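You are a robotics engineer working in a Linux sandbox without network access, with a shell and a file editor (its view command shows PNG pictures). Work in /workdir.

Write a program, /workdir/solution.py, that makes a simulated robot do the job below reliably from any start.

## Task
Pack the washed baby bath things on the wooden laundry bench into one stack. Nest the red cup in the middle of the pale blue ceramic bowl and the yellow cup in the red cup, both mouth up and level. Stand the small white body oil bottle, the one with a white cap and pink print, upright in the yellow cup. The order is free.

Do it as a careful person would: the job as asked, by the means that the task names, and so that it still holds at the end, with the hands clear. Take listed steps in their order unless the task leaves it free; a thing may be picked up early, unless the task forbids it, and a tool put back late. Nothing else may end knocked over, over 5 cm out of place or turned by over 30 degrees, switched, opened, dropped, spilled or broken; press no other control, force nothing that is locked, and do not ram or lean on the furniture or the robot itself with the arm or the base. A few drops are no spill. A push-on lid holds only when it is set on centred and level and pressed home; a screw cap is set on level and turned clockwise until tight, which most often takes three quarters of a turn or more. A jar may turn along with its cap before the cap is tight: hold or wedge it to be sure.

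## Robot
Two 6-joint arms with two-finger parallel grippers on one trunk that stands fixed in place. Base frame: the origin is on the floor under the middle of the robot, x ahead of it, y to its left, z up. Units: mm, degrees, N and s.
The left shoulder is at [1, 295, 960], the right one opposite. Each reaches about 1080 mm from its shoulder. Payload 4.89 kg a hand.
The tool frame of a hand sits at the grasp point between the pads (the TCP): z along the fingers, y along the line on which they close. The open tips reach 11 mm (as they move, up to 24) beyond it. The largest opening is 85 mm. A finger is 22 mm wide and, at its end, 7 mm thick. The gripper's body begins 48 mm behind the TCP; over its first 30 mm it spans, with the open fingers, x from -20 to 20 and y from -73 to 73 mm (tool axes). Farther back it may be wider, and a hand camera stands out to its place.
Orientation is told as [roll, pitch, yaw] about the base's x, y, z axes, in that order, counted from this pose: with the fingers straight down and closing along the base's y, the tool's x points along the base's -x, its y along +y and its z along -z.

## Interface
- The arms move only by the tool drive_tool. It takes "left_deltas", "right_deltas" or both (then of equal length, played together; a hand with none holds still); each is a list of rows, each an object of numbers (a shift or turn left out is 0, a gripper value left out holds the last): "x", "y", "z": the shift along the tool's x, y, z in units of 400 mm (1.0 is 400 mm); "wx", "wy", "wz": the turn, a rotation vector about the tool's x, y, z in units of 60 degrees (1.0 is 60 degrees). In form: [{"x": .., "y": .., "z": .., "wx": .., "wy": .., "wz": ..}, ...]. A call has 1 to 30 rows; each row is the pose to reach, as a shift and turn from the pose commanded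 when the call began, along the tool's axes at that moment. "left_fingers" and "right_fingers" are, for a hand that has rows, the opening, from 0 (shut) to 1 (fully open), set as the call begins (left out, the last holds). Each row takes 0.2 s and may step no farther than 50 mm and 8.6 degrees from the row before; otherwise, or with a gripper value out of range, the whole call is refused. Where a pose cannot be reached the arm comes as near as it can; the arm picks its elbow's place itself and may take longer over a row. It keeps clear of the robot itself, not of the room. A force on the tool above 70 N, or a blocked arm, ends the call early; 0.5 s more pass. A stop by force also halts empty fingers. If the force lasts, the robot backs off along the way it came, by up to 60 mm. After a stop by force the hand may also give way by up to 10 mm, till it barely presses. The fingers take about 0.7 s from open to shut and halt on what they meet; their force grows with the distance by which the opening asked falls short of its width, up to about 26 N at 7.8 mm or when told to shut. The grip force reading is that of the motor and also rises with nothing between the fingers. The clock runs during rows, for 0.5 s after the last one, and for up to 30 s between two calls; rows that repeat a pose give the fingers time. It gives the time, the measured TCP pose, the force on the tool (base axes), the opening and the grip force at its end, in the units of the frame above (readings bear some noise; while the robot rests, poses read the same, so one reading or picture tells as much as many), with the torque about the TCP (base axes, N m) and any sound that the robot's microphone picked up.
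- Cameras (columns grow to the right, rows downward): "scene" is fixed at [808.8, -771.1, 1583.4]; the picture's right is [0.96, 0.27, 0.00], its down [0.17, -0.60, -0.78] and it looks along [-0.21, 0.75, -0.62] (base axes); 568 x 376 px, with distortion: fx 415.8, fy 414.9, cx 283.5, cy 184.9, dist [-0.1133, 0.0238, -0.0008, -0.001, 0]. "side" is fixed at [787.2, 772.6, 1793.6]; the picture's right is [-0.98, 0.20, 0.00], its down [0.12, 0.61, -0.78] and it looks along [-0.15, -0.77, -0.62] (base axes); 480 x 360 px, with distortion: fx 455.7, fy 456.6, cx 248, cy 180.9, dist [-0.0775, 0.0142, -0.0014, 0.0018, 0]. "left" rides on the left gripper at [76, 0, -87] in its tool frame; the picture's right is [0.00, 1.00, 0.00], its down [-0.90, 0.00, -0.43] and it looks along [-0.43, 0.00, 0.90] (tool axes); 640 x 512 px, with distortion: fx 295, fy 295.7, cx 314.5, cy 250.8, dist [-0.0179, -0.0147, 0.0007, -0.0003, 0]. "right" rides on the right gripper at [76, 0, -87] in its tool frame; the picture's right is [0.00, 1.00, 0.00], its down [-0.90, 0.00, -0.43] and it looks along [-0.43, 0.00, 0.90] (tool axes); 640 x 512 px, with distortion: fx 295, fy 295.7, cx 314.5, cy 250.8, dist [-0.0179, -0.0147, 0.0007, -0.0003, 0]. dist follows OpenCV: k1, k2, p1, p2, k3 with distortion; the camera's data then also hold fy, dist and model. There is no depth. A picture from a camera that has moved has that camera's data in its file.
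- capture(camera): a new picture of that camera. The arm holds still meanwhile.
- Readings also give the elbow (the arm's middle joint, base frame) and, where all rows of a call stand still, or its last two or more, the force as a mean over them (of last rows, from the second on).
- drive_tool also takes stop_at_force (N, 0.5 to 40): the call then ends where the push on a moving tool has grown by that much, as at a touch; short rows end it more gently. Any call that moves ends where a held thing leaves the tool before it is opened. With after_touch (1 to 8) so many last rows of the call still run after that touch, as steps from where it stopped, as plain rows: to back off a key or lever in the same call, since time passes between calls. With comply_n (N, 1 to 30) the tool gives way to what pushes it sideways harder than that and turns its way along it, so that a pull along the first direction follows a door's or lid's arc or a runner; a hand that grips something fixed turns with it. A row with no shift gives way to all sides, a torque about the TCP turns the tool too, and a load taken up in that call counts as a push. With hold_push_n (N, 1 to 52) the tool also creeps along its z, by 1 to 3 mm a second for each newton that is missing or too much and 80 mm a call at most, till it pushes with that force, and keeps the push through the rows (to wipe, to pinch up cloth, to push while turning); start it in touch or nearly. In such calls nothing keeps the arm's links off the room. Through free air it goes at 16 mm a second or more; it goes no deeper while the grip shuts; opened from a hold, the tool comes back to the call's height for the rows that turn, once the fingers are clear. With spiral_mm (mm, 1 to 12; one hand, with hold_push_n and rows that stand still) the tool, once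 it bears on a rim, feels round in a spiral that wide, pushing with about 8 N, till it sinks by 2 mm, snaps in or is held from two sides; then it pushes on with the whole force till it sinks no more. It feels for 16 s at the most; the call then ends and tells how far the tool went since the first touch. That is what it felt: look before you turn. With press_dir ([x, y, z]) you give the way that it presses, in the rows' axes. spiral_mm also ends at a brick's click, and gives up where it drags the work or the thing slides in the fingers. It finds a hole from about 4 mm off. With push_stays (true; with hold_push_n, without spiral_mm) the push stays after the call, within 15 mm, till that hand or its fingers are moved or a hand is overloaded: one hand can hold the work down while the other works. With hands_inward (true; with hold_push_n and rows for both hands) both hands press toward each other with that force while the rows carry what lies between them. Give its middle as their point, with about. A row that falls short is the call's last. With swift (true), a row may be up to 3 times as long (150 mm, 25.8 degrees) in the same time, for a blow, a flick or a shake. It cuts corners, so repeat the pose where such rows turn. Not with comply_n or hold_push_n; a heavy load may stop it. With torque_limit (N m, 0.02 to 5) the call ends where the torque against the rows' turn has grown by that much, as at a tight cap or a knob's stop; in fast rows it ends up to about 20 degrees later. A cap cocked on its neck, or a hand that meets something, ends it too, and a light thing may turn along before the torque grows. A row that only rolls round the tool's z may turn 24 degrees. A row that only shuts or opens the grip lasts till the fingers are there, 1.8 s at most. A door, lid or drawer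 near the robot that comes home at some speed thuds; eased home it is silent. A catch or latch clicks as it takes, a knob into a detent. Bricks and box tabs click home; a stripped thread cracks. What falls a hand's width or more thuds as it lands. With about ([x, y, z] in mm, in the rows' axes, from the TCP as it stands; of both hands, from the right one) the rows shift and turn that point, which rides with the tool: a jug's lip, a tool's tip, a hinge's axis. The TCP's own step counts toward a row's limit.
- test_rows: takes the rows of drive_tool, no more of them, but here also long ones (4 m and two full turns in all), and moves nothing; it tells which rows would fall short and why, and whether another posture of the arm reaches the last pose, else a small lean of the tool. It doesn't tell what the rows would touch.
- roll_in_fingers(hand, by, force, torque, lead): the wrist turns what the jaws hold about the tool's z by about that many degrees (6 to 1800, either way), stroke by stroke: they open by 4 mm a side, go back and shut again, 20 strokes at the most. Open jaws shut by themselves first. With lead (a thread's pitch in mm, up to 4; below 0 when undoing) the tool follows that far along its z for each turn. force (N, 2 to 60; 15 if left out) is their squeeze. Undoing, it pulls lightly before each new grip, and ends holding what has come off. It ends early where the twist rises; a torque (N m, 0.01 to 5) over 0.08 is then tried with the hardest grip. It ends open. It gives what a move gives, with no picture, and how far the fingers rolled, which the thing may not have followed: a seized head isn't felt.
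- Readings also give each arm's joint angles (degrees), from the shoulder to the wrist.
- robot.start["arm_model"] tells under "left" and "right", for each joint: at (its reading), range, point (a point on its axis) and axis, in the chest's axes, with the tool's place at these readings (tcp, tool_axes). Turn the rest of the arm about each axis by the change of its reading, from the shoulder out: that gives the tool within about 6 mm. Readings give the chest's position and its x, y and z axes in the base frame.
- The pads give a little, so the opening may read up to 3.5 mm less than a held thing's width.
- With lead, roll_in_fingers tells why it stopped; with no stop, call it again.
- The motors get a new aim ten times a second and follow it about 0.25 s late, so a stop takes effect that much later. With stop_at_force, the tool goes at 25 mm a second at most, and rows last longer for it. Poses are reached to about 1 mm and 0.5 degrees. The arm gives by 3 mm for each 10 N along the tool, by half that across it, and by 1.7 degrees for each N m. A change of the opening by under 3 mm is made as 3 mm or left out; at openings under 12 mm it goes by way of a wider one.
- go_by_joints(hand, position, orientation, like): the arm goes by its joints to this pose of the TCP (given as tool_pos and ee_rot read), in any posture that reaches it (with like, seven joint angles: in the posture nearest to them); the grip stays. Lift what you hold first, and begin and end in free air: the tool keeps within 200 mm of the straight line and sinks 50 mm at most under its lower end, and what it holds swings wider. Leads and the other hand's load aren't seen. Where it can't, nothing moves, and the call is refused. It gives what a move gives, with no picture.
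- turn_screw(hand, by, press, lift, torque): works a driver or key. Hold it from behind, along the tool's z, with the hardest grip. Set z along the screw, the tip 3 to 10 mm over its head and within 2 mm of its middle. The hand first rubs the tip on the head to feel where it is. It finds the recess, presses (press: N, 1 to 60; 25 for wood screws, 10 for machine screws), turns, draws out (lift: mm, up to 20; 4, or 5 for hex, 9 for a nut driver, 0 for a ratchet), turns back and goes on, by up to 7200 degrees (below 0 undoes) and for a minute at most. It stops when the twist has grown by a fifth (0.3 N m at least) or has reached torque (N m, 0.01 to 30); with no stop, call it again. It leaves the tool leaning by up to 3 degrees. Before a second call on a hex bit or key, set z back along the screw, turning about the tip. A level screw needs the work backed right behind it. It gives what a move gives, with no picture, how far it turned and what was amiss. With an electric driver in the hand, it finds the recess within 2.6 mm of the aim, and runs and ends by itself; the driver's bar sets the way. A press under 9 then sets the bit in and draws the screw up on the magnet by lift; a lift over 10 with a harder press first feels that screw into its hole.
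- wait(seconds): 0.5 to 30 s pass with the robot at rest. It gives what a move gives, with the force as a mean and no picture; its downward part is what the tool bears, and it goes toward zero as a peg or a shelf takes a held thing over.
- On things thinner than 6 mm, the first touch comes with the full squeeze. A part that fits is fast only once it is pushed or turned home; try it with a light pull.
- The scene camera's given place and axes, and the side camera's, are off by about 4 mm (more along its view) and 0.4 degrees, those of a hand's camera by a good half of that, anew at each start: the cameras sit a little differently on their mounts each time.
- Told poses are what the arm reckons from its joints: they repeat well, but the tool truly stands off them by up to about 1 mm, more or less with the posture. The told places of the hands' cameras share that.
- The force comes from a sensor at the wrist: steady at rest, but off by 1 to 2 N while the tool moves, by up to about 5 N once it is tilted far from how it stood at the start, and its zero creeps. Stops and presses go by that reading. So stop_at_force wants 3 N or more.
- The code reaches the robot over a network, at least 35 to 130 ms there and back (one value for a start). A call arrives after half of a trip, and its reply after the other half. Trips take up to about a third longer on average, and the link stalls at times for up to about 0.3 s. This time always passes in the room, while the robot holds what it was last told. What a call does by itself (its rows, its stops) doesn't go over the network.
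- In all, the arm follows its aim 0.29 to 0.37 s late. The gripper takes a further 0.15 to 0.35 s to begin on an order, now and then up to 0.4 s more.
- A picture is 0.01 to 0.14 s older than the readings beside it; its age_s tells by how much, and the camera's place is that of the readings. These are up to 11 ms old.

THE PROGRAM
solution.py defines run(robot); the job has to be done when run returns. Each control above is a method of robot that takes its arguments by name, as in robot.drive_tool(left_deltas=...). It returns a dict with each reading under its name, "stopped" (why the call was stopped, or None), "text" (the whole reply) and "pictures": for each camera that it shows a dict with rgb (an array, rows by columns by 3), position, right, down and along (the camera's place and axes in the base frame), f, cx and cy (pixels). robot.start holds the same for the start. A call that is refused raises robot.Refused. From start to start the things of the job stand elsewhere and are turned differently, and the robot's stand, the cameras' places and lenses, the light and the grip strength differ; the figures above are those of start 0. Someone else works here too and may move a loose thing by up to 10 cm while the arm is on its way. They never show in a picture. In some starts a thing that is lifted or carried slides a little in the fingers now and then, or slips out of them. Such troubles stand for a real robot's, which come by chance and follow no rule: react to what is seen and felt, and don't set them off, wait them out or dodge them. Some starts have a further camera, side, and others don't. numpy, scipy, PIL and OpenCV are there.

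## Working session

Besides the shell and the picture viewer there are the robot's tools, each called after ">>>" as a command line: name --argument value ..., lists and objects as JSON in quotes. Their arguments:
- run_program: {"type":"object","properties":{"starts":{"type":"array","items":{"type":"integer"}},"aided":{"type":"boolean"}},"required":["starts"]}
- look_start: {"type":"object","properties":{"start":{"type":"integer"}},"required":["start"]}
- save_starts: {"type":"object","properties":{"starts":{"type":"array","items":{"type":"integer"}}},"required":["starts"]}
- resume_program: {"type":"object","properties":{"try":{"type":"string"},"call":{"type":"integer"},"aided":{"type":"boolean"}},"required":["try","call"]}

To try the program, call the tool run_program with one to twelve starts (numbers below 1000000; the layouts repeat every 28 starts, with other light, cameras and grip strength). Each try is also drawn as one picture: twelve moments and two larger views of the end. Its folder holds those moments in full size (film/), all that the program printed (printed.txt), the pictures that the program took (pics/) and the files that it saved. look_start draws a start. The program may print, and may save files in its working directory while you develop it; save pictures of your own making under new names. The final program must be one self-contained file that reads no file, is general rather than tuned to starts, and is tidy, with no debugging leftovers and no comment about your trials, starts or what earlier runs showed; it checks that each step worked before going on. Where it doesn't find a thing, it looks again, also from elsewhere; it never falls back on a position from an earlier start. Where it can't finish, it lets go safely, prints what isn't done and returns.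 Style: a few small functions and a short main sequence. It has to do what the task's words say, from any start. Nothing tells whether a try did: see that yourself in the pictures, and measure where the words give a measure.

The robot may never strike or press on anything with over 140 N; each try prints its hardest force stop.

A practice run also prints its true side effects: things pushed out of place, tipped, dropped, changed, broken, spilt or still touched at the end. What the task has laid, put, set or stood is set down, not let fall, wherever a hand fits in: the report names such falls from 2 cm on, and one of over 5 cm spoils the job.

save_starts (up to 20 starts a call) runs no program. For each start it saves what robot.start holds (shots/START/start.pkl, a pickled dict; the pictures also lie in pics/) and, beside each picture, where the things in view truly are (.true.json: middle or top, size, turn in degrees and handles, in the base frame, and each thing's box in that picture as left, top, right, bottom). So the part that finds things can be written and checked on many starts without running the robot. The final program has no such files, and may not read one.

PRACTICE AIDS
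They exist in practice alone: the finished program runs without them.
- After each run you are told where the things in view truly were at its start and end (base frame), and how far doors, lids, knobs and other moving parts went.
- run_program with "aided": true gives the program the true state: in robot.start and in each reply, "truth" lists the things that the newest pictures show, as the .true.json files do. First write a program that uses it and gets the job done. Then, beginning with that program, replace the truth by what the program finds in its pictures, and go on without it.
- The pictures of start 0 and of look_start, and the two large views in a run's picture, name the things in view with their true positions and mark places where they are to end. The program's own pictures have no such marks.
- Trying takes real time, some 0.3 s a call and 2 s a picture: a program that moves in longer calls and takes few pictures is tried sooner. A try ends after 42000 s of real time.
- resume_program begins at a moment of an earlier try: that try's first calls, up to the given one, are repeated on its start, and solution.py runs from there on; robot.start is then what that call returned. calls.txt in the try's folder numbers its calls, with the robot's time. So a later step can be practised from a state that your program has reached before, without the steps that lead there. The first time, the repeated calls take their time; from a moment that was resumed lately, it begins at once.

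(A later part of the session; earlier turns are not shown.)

```bash
cd /workdir; cat dev/main.py
```

```text
"""Nest the red cup in the bowl and the yellow cup in the red one, then stand the bottle in it.

Lengths are in mm and angles in degrees. A pose is [x, y, z, roll, pitch, yaw] in the base frame.
"""
from dataclasses import dataclass, replace
from functools import lru_cache
from itertools import product

import cv2
import numpy as np
from scipy import ndimage
from scipy.spatial.transform import Rotation

BOWL, RED, YELLOW, BOTTLE = STACK = ("bowl", "red cup", "yellow cup", "bottle")
SIDE = {"left": 1, "right": -1}
UP = np.array([0.0, 0.0, 1.0])
BENCH = 900.0
AREA = np.array([[500.0, -660.0], [1180.0, 580.0]])
CELL = 5.0
FLOOR_THICKNESS = 4.0
CAMERA_IN_TOOL = np.array([76.0, 0.0, -87.0])

# Bodies of revolution: convex parts, each a list of (height, radius).
SHAPES = {
    BOWL: [[(0, 27), (15, 42), (30, 53), (45, 58), (61, 60)]],
    RED: [[(0, 30), (45, 37)]],
    YELLOW: [[(0, 26), (45, 32)]],
    BOTTLE: [[(0, 15), (3, 16), (64, 16), (72, 15.2), (80, 12.3), (87, 8)], [(89, 9), (110, 9)]],
}


@dataclass(frozen=True)
class Grip:
    height: float    # place on the thing's axis that comes between the pads
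    depth: float     # how far the finger tips reach beyond that place
    approach: float  # opening on the way in
    release: float   # opening on the way out
    lift: float      # rise that takes the fingers clear of the thing
    pitches: tuple   # leans of the hand about its closing line
    rolls: tuple     # leans of the hand along its closing line
    nesting: float   # largest pitch with which the hand fits into the stack


GRIPS = {
    RED: Grip(45, 10, 85, 77.5, 45, (0, 10, 20, 35, 45, 60), (0, 9, -9), 20),
    YELLOW: Grip(45, 10, 80, 68, 45, (0, 10, 20, 35, 45, 60), (0,), 20),
    BOTTLE: Grip(68, 16, 62, 52, 80, (0, 15, 25, 35, 45, 55, 65, 80), (0,), 65),
}

# Freedoms of a fit, as rows of (shift, turn); a unit of turn moves a point 40 mm away by 1 mm.
SLIDE, SWIVEL, FREE = np.eye(6)[:2], np.eye(6)[[0, 1, 5]], np.eye(6)


class Setback(Exception):
    """A step did not work; the bench has to be looked at afresh."""


# ---------------------------------------------------------------- geometry

def unit(v):
    return v / np.maximum(np.linalg.norm(v, axis=-1, keepdims=True), 1e-9)


def axes(pose):
    return Rotation.from_euler("xyz", pose[3:], degrees=True).as_matrix() * [-1, 1, -1]


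def pose_of(position, tool_axes):
    return np.r_[position, Rotation.from_matrix(tool_axes * [-1, 1, -1]).as_euler("xyz", degrees=True)]


def raised(pose, rise):
    return pose + np.r_[rise * UP, 0, 0, 0]


def between(start, end, step):
    count = max(np.linalg.norm((end - start)[:3]) / step, np.abs(end - start)[3:].sum() / 7)
    return list(np.linspace(start, end, int(count) + 2)[1:])


@dataclass(frozen=True, eq=False)
class Thing:
    name: str
    foot: np.ndarray
    axis: np.ndarray
    score: float = 0.0

    @property
    def height(self):
        return SHAPES[self.name][-1][-1][0]

    @property
    def radius(self):
        return max(r for _, r in SHAPES[self.name][0])

    @property
    def middle(self):
        return self.foot + self.axis * self.height / 2

    @property
    def tilt(self):
        return np.degrees(np.arccos(np.clip(self.axis[2], -1, 1)))

    @property
    def frame(self):
        heading = np.degrees(np.arctan2(self.axis[1], self.axis[0]))
        return Rotation.from_euler("yz", [self.tilt, heading], degrees=True).as_matrix()

    def rings(self, profile=None, count=48):
        turn = np.linspace(0, 2 * np.pi, count, endpoint=False)
        circle = np.c_[np.cos(turn), np.sin(turn), 0 * turn]
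        local = [r * circle + h * UP for h, r in profile or sum(SHAPES[self.name], [])]
        return self.foot + np.vstack(local) @ self.frame.T

    def gap(self, points, hollow=False, wider=0.0):
        """Signed distance of points from the thing's enclosing cylinder, less its cavity if hollow."""
        along = (points - self.foot) @ self.axis
        across = np.linalg.norm(points - self.foot - along[:, None] * self.axis, axis=1)
        gap = np.maximum(across - self.radius - wider, np.abs(along - self.height / 2) - self.height / 2)
        if hollow:
            gap = np.maximum(gap, np.interp(along, *zip(*SHAPES[self.name][0])) - 3 - across)
        return gap

    def nudged(self, step):
        axis = Rotation.from_rotvec(step[3:] / 40).apply(self.axis)
        return replace(self, foot=self.middle + step[:3] - axis * self.height / 2, axis=axis)

    def in_tool(self, pose):
        return replace(self, foot=(self.foot - pose[:3]) @ axes(pose), axis=self.axis @ axes(pose))

    def in_base(self, pose):
        return replace(self, foot=pose[:3] + axes(pose) @ self.foot, axis=axes(pose) @ self.axis)


def apart(a, b):
    return np.linalg.norm((a.middle - b.middle)[:2])


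# ---------------------------------------------------------------- the shape of hand and arm

def tip_length(opening):
    return np.sqrt(56.8**2 - (37.1 - (85 - opening) / 2) ** 2) - 32


def gripper_boxes(opening):
    tip, half = tip_length(opening), opening / 2
    finger = [((-11, half, tip - 37), (11, half + 8, tip)),
              ((-7, half, tip - 33), (7, half + 15, tip - 16)),
              ((-14, half, tip - 58), (14, half + 24, tip - 33)),
              ((-20, 25, -78), (20, 63 + opening / 8.5, -45))]
    mirrored = [((a[0], -b[1], a[2]), (b[0], -a[1], b[2])) for a, b in finger]
    return finger + mirrored + [((-30, -40, -85), (30, 40, -64))]


def box_points(low, high, spacing):
    ticks = [np.linspace(a, b, 2 + int((b - a) / spacing)) for a, b in zip(low, high)]
    points = np.stack(np.meshgrid(*ticks), -1).reshape(-1, 3)
    return points[((points == low) | (points == high)).any(1)]


@lru_cache(None)
def hand_points(opening):
    wrist, camera, back = ((-40, -40, -240), (40, 40, -85)), ((40, -22, -122), (104, 22, -78)), ((-55, -18, -120), (-33, 18, -80))
    return np.vstack([box_points(*box, 10) for box in gripper_boxes(opening)]
                     + [box_points(*box, 20) for box in (wrist, camera, back)])


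def shoulder(hand):
    return np.array([60.0, 420.0 * SIDE[hand], 960.0])


def posture(hand, pose):
    """The arm's stretch, the twist of its last joint, and the places of its wrist housings."""
    x, y, z = axes(pose).T
    wrist = pose[:3] - 242 * z - shoulder(hand)
    plane = np.arctan2(wrist[1], wrist[0]) + SIDE[hand] * np.arcsin(134 / max(np.hypot(*wrist[:2]), 135))
    normal = np.array([-np.sin(plane), np.cos(plane), 0])
    inner = wrist - 100 * unit(np.cross(z, normal))
    forearm = inner + 134 * SIDE[hand] * normal
    twist = abs(np.degrees(np.arctan2(normal @ x, normal @ y))) if abs(normal @ z) < 0.88 else 180
    return np.linalg.norm(forearm), twist, shoulder(hand) + [wrist, inner, forearm]


def reachable(hand, pose):
    stretch, twist, _ = posture(hand, pose)
    return stretch < 809 and twist < 135 and abs(pose[5]) < 170


def within_reach(hand, pose):
    inward = np.r_[unit((shoulder(hand) - pose[:3])[:2]), 0, 0, 0, 0]
    return next((p for p in pose + np.arange(0, 400, 5)[:, None] * inward if posture(hand, p)[0] < 809), pose)


# ---------------------------------------------------------------- pictures

def ramp(x, low, high):
    return np.clip((x - low) / (high - low), 0, 1)


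def sample(image, pixels):
    return cv2.remap(image, pixels.astype(np.float32), None, cv2.INTER_LINEAR)


class View:
    """A picture with its camera, a mask of what is not hidden, and how like each thing its pixels are."""

    def __init__(self, picture, error=np.zeros(3)):
        self.axes = np.array([picture["right"], picture["down"], picture["along"]], float)
        self.origin = picture["position"] + error @ self.axes
        self.focal = np.array([picture["f"], picture.get("fy", picture["f"])])
        self.centre = np.array([picture["cx"], picture["cy"]])
        self.dist = np.array(picture.get("dist", [0] * 5), float)
        self.rgb = cv2.GaussianBlur(picture["rgb"].astype(np.float32), (0, 0), 0.8)
        self.free = np.ones(self.rgb.shape[:2], np.float32)
        r, g, b = cv2.split(self.rgb + 1)
        self.likeness = {
            BOWL: ramp(b / r, 0.7, 0.88) * ramp(b, 40, 90),
            RED: ramp((r - g) / (r + 12), 0.36, 0.6),
            YELLOW: ramp((g - b) / (g + 12), 0.45, 0.65) * ramp(g / r, 0.58, 0.7),
            BOTTLE: ramp(b / r, 0.58, 0.78) * ramp(b, 25, 85),
        }

    def project(self, points):
        seen = (points - self.origin) @ self.axes.T
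        depth = np.maximum(seen[..., 2], 1)
        x, y = seen[..., 0] / depth, seen[..., 1] / depth
        k1, k2, p1, p2, k3 = self.dist
        r = np.minimum(x * x + y * y, 2.5)
        gain = 1 + r * (k1 + r * (k2 + r * k3))
        bent = np.stack([x * gain + 2 * p1 * x * y + p2 * (r + 2 * x * x),
                         y * gain + 2 * p2 * x * y + p1 * (r + 2 * y * y)], -1)
        return np.clip(bent * self.focal + self.centre, -5000, 5000).astype(np.float32)

    def rays(self):
        pixels = np.dstack(np.indices(self.free.shape)[::-1]).astype(np.float32)
        matrix = np.vstack([np.c_[np.diag(self.focal), self.centre], UP])
        ideal = cv2.undistortPoints(pixels.reshape(-1, 1, 2), matrix, self.dist).reshape(pixels.shape)
        return np.dstack([ideal, np.ones(self.free.shape)]) @ self.axes

    def scale(self, point):
        return self.focal[0] / max((point - self.origin) @ self.axes[2], 30)

    def hide(self, points):
        cv2.fillConvexPoly(self.free, cv2.convexHull(self.project(points).astype(np.int32)), 0)


def tool_of(picture, pose):
    return np.r_[picture["position"] - axes(pose) @ CAMERA_IN_TOOL, pose[3:]]


def mount_error(picture, pose, opening):
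    """How far a hand camera sits off its told place, from the bare metal strips on the finger tips."""
    low, high, back = opening / 2 + 2.1, opening / 2 + 7.5, tip_length(opening) - 37
    marks = [((10.7, s * y, z), (0, s * way, 0))
             for s in (1, -1) for y, way in ((low, 1), (high, -1)) for z in back + np.arange(2, 22, 3)]
    marks += [((10.7, s * y, back), UP) for s in (1, -1) for y in np.linspace(low + 1, high - 1, 4)]
    spots, inward = np.array(marks).transpose(1, 0, 2) @ axes(pose).T
    view, error = View(picture), np.zeros(3)
    grey = view.rgb.mean(2)
    for pitch in (1.0, 0.2):
        trials = error + pitch * (np.indices((17, 17, 17)).reshape(3, -1).T - 8)
        places = tool_of(picture, pose)[:3] + spots - (trials @ view.axes)[:, None]
        gap = inward * (0.3 + pitch / 2)
        contrast = (sample(grey, view.project(places + gap)) - sample(grey, view.project(places - gap))).mean(1)
        error = trials[contrast.argmax()]
    return error if contrast.max() > 25 else np.zeros(3)


# ---------------------------------------------------------------- finding things by their outlines

def outline(view, thing, nested):
    """Points on the thing's outline and their outward directions in the picture.

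    Of the bowl and of a nested cup only the rim is taken, of the nested bottle what stands above it."""
    parts = SHAPES[thing.name]
    if thing.name == BOWL or (nested and thing.name != BOTTLE):
        parts = [parts[0][-1:]]
    clouds = [thing.rings(part) for part in parts]
    hulls = [cloud[cv2.convexHull(view.project(cloud), returnPoints=False)[:, 0]] for cloud in clouds]
    shadows = [view.project(hull) for hull in hulls]
    points, normals = [], []
    for i, (hull, shadow) in enumerate(zip(hulls, shadows)):
        run = np.r_[0, np.cumsum(np.linalg.norm(shadow - np.roll(shadow, -1, 0), axis=1))]
        stops = np.linspace(0, run[-1], 30 if i else 72, endpoint=False)
        spots = np.stack([np.interp(stops, run, np.r_[c, c[0]]) for c in hull.T], -1)
        pixels = view.project(spots)
        tangent = unit(np.roll(pixels, -1, 0) - np.roll(pixels, 1, 0))
        keep = (spots - thing.foot) @ thing.axis > (44 if nested else -1)
        for other in shadows[:i] + shadows[i + 1:]:
            keep &= [cv2.pointPolygonTest(other, p, True) < -2 for p in pixels.tolist()]
        points.append(spots[keep])
        normals.append(np.c_[tangent[:, 1], -tangent[:, 0]][keep])
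    return np.vstack(points), np.vstack(normals)


def edges(view, thing, nested, reach):
    """For each visible outline point, how much the pixels across it look like the thing's edge."""
    points, normals = outline(view, thing, nested)
    offsets = np.arange(-int(reach) - 3, int(reach) + 4.0)
    pixels = view.project(points)[:, None] + offsets[:, None] * normals[:, None]
    colour, like, free = (sample(image, pixels) for image in (view.rgb, view.likeness[thing.name], view.free))
    inner, outer = colour[:, 2:-4], colour[:, 4:-2]
    step = np.linalg.norm(inner - outer, axis=2) / (np.linalg.norm(inner + outer, axis=2) / 2 + 60)
    inside, outside = np.maximum(like[:, :-6], like[:, 1:-5]), like[:, 6:]
    strength = step / (step + 0.1) * inside * (1 - 0.6 * outside) * free[:, :-6] * free[:, 6:]
    seen = (free[:, np.abs(offsets) == 3] > 0.99).all(1)
    return points[seen], normals[seen], offsets[3:-3], strength[seen]


def scored(thing, views, nested=False):
    slack = 1.0 if len(views) == 1 else 2.5
    found = np.concatenate([edges(view, thing, nested, 1 + slack * view.scale(thing.middle))[3].max(1) for view in views])
    return replace(thing, score=found.sum() / max(len(found), 30))


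def fit(thing, views, freedom=SLIDE, nested=False, reach=8.0):
    """Draw the thing's outline onto the edges in the views, from coarse to fine."""
    for spread in np.geomspace(reach, 0.7, 12):
        stiffness, pull = 0.3 * np.eye(len(freedom)), np.zeros(len(freedom))
        for view in views:
            sigma = max(spread * view.scale(thing.middle), 1.5)
            points, normals, offsets, strength = edges(view, thing, nested, 2.5 * sigma)
            belief = strength**3 * np.exp(-0.5 * (offsets / sigma) ** 2)
            target = belief @ offsets / (belief.sum(1) + 1e-9)
            weight = belief.max(1) / (belief.max(1) + 0.05)
            motion = freedom[:, None, :3] + np.cross(freedom[:, None, 3:] / 40, points - thing.middle)
            slope = ((view.project(points + motion) - view.project(points)) * normals).sum(2)
            stiffness += (slope * weight) @ slope.T
            pull += (slope * weight) @ target
        thing = thing.nudged(np.linalg.solve(stiffness, pull) @ freedom)
    return scored(thing, views, nested)


def candidates(model, views, count, area=AREA):
    """Shifts of the model over the bench at which all views show a patch of its colour."""
    grid = np.dstack(np.meshgrid(*[np.arange(a, b, 6.0) for a, b in area.T]))
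    grid = np.dstack([grid, 0 * grid[..., 0]])
    h, r = model.height, model.radius
    if model.name == BOWL:
        core = model.rings([(h, 0.9 * r)], 9)
    else:
        core = model.rings([(0.15 * h, 0.6 * r), (0.6 * h, 0.6 * r), (0.9 * h, 0.3 * r)], 3)
    total, weight = 3 * np.log(0.15), 3
    for view in views:
        like = view.likeness[model.name]
< truncated lines 347-514 >
...""
    grip, radius = GRIPS[name], Thing(name, UP, UP).radius
    for pitch, roll in product(sorted({s * p for p in grip.pitches for s in (1, -1)}), grip.rolls):
        if not roll or abs(pitch) <= grip.nesting:
            axis = UP @ axes(np.r_[0, 0, 0, roll, pitch, 0])
            pinch = (tip_length(2 * radius) - grip.depth - 0.4 * abs(roll)) * UP
            yield pitch, roll, Thing(name, pinch - grip.height * axis, axis)


def seat(world, name):
    return world.things[STACK[STACK.index(name) - 1]].foot + FLOOR_THICKNESS * UP


def hover_rise(foot):
    return BENCH + 90 - foot[2]


def setting_yaw(world, hand, load, spot):
    """The cost and the yaw of the best way to set the load down on a spot, or in the stack for None."""
    foot = seat(world, load.name) if spot is None else spot
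    stack = world.stacked if spot is None else []
    options = dict(ignore=[load.name] + (stack if load.name != BOTTLE else []), hollow=stack)
    ways = [(np.inf, 0)]
    for yaw in range(-165, 166, 15):
        pose = upright_pose(load, foot, yaw)
        above = raised(pose, hover_rise(foot))
        if reachable(hand, pose) and reachable(hand, above):
            room = world.room(hand, pose, GRIPS[load.name].release, **options)
            ways.append((cramped(room) + strain(hand, above), yaw))
    return min(ways)


def picking_turn(world, hand, thing, load, failed):
    """The cost and the turn of the best way to take the thing so that it is held as the load is."""
    grip = GRIPS[thing.name]
    holders = [name for name in world.stacked if apart(thing, world.things[name]) < 45]
    ways = [(np.inf, None)]
    for yaw in range(-180, 180, 10):
        pose = pose_of(UP, thing.frame @ axes(upright_pose(load, UP, yaw)))
        pose = grasp_pose(thing, load, pose[3:])
        above = raised(pose, grip.lift)
        if axes(pose)[2, 2] < -0.4 and abs(pose[3]) < 12 and reachable(hand, pose) and reachable(hand, above):
            room = min(world.room(hand, p, grip.approach, ignore=[thing.name], hollow=holders) for p in (pose, raised(pose, 18), above))
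            repeats = sum(other == hand and np.abs(turn - pose[3:]).max() < 25 for other, turn in failed)
            ways.append((cramped(room) + strain(hand, above) + 25 * repeats, pose[3:]))
    return min(ways, key=lambda way: way[0])


def plan_transfer(world, thing, failed):
    """The best way to bring the thing into the stack, or first onto a handier spot on the bench."""
    plans, spots = [], world.free_spots(thing)
    for hand, (pitch, roll, load) in product(SIDE, loads(thing.name)):
        cost, turn = picking_turn(world, hand, thing, load, failed)
        cost += (pitch / 20) ** 2 + abs(roll) / 3
        if abs(pitch) <= GRIPS[thing.name].nesting and np.isfinite(cost):
            plans.append(Plan(cost + setting_yaw(world, hand, load, None)[0], hand, load, turn, None))
        plans.append(Plan(cost + 40, hand, load, turn, "bench"))
    plans.sort(key=lambda plan: plan.cost)
    chosen = Plan(np.inf, None, None, None, None)
    for plan in plans:
        if plan.cost < chosen.cost and plan.spot is None:
            chosen = plan
        elif plan.cost < chosen.cost:
            for i, spot in enumerate(spots):
                if thing.tilt > 10 or np.linalg.norm(spot - thing.foot) > 80:
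                    cost = plan.cost + i + setting_yaw(world, plan.hand, plan.load, spot)[0]
                    chosen = replace(plan, cost=cost, spot=spot) if cost < chosen.cost else chosen
    if chosen.hand is None:
        raise Setback(f"no way to take the {thing.name}")
    return chosen


def route(world, hand, start, goal, opening, load):
    """Way points to the goal, as low over the bench as leaves good room."""
    margin, options = (50, {}) if load is None else (25, dict(ignore=[load.name], wider=60))
    routes = []
    for level in np.arange(BENCH + (170 if load is None else 90), BENCH + 340, 20):
        way = [start] + [within_reach(hand, raised(p, max(level - p[2], 0))) for p in (start, goal)] + [goal]
        poses = [p for a, b in zip(way, way[1:]) for p in between(a, b, 25)]
        lack = np.array([max(margin - world.room(hand, p, opening, load, **options), 0) for p in poses])
        routes.append(((lack**2).sum() + 2 * level, way[1:]))
    return min(routes, key=lambda r: r[0])[1]


# ---------------------------------------------------------------- driving the robot

class Arms:
    """The robot's controls in terms of poses, and what each hand holds."""

    def __init__(self, robot):
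        self.robot, self.readings = robot, robot.start
        self.hand, self.load = None, None
        self.errors = {hand: mount_error(self.picture(hand), self.pose(hand), self.opening(hand)) for hand in SIDE}

    def pose(self, hand):
        return np.r_[self.readings[hand + "_tool_pos"], self.readings[hand + "_ee_rot"]]

    def opening(self, hand):
        return self.readings[hand + "_opening"]

    def picture(self, camera):
        return self.robot.capture(camera=camera)["pictures"][camera]

    def look(self, hand):
        picture = self.picture(hand)
        view, tool = View(picture, self.errors[hand]), tool_of(picture, self.pose(hand))
        for box in gripper_boxes(self.opening(hand)):
            view.hide(tool[:3] + box_points(*box, 15) @ axes(tool).T)
        return view

    def drive(self, hand, poses, **options):
        start = self.pose(hand)
        rows = []
        for pose in poses:
            shift = (pose - start)[:3] @ axes(start) / 400
            turn = Rotation.from_matrix(axes(start).T @ axes(pose)).as_rotvec(degrees=True) / 60
            rows.append(dict(zip(("x", "y", "z", "wx", "wy", "wz"), np.r_[shift, turn].tolist())))
        self.readings = self.robot.drive_tool(**{hand + "_deltas": rows}, **options)
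        if self.load is not None and self.opening(self.hand) < 2 * self.load.radius - 7.5:
            name, self.load = self.load.name, None
            raise Setback(f"the {name} slipped out of the fingers")

    def follow(self, hand, poses, **options):
        """Go through the poses; False if something stopped the hand or it fell short."""
        for first in range(0, len(poses), 20):
            rows = poses[first:first + 20]
            self.drive(hand, rows + rows[-1:], **options)
            if self.readings["stopped"]:
                return False
        miss = np.abs(self.pose(hand) - poses[-1])
        return miss[:3].max() < 4 and miss[3:].max() < 3

    def move(self, hand, *way, **options):
        way = [self.pose(hand), *way]
        if not self.follow(hand, [p for a, b in zip(way, way[1:]) for p in between(a, b, 30)], **options):
            raise Setback(f"the {hand} hand did not get where it was sent")

    def fingers(self, hand, opening):
        self.drive(hand, [self.pose(hand)] * 6, **{hand + "_fingers": opening / 85})

    def travel(self, world, hand, goal):
        opening = round(min(self.opening(hand), 85))
        self.move(hand, *route(world, hand, self.pose(hand), goal, opening, self.load))

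    def park(self, hand):
        """Straight up out of the things, and back beside the robot."""
        rest, pose = np.array([430, 480 * SIDE[hand], BENCH + 300, 0, 0, 0.0]), self.pose(hand)
        if np.abs(pose - rest).max() > 5:
            way = [within_reach(hand, raised(pose, max(BENCH + z - pose[2], 0))) for z in (90, 150, 260)]
            self.move(hand, *way, rest)
        if self.opening(hand) < 80:
            self.fingers(hand, 85)


# ---------------------------------------------------------------- the steps of the job

def survey(arms, attempt):
    """Look over the bench with both hands, from other places at each attempt."""
    dx, dy, dz = [(0, 0, 0), (0, -60, -20), (-30, 70, 0), (50, 0, -70)][attempt % 4]
    sets = []
    for hand, y in (("left", 70), ("right", -200)):
        views = []
        for ahead, aside in ((-30, 70), (0, 0), (65, 30)):
            pose = np.array([675 + dx + ahead, y + dy + aside * SIDE[hand], BENCH + 360 + dz, 0, -15, 0.0])
            arms.move(hand, within_reach(hand, pose))
            views.append(arms.look(hand))
        arms.park(hand)
        sets.append(views)
    views = [view for first, _, last in sets for view in (first, last)]
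    bowl = find(BOWL, views)
    if bowl is None:
        raise Setback("the bowl is not to be seen")
    stack = find_stack(bowl, views)
    things = stack + [find(name, views) for name in STACK[len(stack):]]
    (left, by_left), (right, by_right) = [(middle, surface(middle, [first, last])) for first, middle, last in sets]
    points = np.vstack([confirmed(by_left, right, by_right), confirmed(by_right, left, by_left)])
    return World(views, {thing.name: thing for thing in things if thing}, list(STACK[:len(stack)]), points)


def sight(world, thing, view):
    """The thing's place by a look from close by, which has to bear out where it was thought to be."""
    freedom = SLIDE if thing.tilt < 1 else SWIVEL
    seen = fit(thing, [view], freedom, reach=5)
    if seen.score < 0.33 or apart(seen, thing) > 10:
        raise Setback(f"the {thing.name} is not where it was")
    return seen if thing.name != BOTTLE else fit(seen, [view] + world.views, freedom, reach=3)


def pick(arms, world, thing, plan):
    hand, grip = plan.hand, GRIPS[thing.name]
    arms.fingers(hand, grip.approach)
    arms.travel(world, hand, raised(grasp_pose(thing, plan.load, plan.turn), grip.lift))
    thing = sight(world, thing, arms.look(hand))
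    pose = grasp_pose(thing, plan.load, plan.turn)
    arms.move(hand, raised(pose, grip.lift - 15), pose, stop_at_force=6)
    if apart(sight(world, thing, arms.look(hand)), thing) > 4:
        raise Setback(f"the {thing.name} is not between the fingers")
    arms.fingers(hand, 2 * thing.radius - 10)
    if not -6 < arms.opening(hand) - 2 * thing.radius < 3:
        raise Setback(f"the fingers did not close on the {thing.name}")
    arms.hand, arms.load = hand, plan.load
    arms.move(hand, raised(pose, grip.lift))


def watch_load(arms, view):
    """Follow a slide of the load in the fingers."""
    pose = arms.pose(arms.hand)
    x, y, z = axes(pose).T
    freedom = np.array([[*x, 0, 0, 0], [*z, 0, 0, 0], [0, 0, 0, *y]])
    still = scored(arms.load.in_base(pose), [view])
    slid = best([fit(replace(still, foot=still.foot - drop * UP), [view], freedom, reach=4) for drop in (0, 7, 14)], 1)[0]
    arms.load = (slid if slid.score > still.score + 0.12 else still).in_tool(pose)
    view.hide(arms.load.in_base(pose).rings())


def watch_stack(world, view):
    """Bring the places of the bowl and of what is nested in it up to date."""
    old = world.things[BOWL]
    bowl = fit(old, [view], reach=5)
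    if bowl.score < 0.45:
        near = old.foot[:2] + [[-130, -130], [130, 130]]
        bowl = best([bowl] + [fit(c, [view]) for c in candidates(Thing(BOWL, BENCH * UP, UP), [view], 6, near)], 1)[0]
    if bowl.score < 0.35:
        raise Setback("the bowl is not where it was")
    stack = find_stack(bowl, [view], world.stacked)
    world.things.update({thing.name: thing for thing in stack})
    if len(stack) < len(world.stacked):
        raise Setback(f"the {STACK[len(stack)]} is not seated in the {stack[-1].name}")


def set_down(arms, pose):
    """Lower the load until it bears on something, let go of it and rise clear."""
    hand, load = arms.hand, arms.load
    start = raised(pose, arms.pose(hand)[2] - pose[2])
    rows = between(arms.pose(hand), start, 10) + between(start, raised(pose, 18), 10) + between(raised(pose, 18), raised(pose, -10), 2)
    touched = not arms.follow(hand, rows, stop_at_force=4)
    if not touched or arms.pose(hand)[2] > pose[2] + 18:
        arms.move(hand, start)
        return False
    arms.load = None
    arms.fingers(hand, GRIPS[load.name].release)
    arms.move(hand, within_reach(hand, raised(arms.pose(hand), GRIPS[load.name].lift)), within_reach(hand, raised(pose, 85)))
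    return True


def place(arms, world, spot):
    """Carry the load over the stack, or over a spot on the bench, aim by sight and set it down."""
    hand, name = arms.hand, arms.load.name
    cost, yaw = setting_yaw(world, hand, arms.load, spot)
    for _ in range(6):
        foot = seat(world, name) if spot is None else spot
        aim = upright_pose(arms.load, foot, yaw)
        if not reachable(hand, raised(aim, hover_rise(foot))) or world.room(hand, aim, GRIPS[name].release, ignore=[name] + world.stacked) < 8:
            cost, yaw = setting_yaw(world, hand, arms.load, spot)
            aim = upright_pose(arms.load, foot, yaw)
        if not np.isfinite(cost):
            raise Setback(f"no way to set the {name} down")
        hover = raised(aim, hover_rise(foot))
        if np.abs(arms.pose(hand) - hover).max() > 15:
            arms.travel(world, hand, hover)
        else:
            arms.move(hand, hover)
        view = arms.look(hand)
        watch_load(arms, view)
        if spot is None:
            watch_stack(world, view)
            foot = seat(world, name)
        pose = upright_pose(arms.load, foot, yaw)
        if np.abs(pose - aim).max() < 4 and set_down(arms, pose):
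            return
    raise Setback(f"the {name} would not go into its place")


def let_go(arms, world):
    """Stand whatever is still held on the bench, and take both hands away."""
    if arms.load is not None:
        spots = world.free_spots(arms.load.in_base(arms.pose(arms.hand)))
        place(arms, world, min(spots, key=lambda spot: setting_yaw(world, arms.hand, arms.load, spot)[0]))
    for hand in SIDE:
        if arms.pose(hand)[2] < BENCH + 110 and arms.readings[hand + "_finger_force"] > 3:
            arms.fingers(hand, min(arms.opening(hand) + 12, 85))
        arms.park(hand)


def stack_next(arms, world, failed):
    name = STACK[len(world.stacked)]
    if name not in world.things:
        raise Setback(f"the {name} is not to be seen")
    plan = plan_transfer(world, world.things[name], failed)
    arms.park("left" if plan.hand == "right" else "right")
    failed.append((plan.hand, plan.turn))
    pick(arms, world, world.things[name], plan)
    failed.pop()
    place(arms, world, plan.spot)
    if plan.spot is not None:
        raise Setback(f"the {name} has been stood on the bench for a better grip")
    world.stacked.append(name)
    watch_stack(world, arms.look(plan.hand))


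def run(robot):
    arms, world, failed = Arms(robot), None, []
    for attempt in range(8):
        try:
            let_go(arms, world)
            world = survey(arms, attempt)
            if len(world.stacked) == len(STACK):
                print("The stack is complete.")
                return
            while len(world.stacked) < len(STACK):
                stack_next(arms, world, failed)
        except (Setback, robot.Refused) as trouble:
            print(f"Looking again: {trouble}.")
    let_go(arms, world)
    print("Not done:", [name for name in STACK if name not in world.stacked])
```

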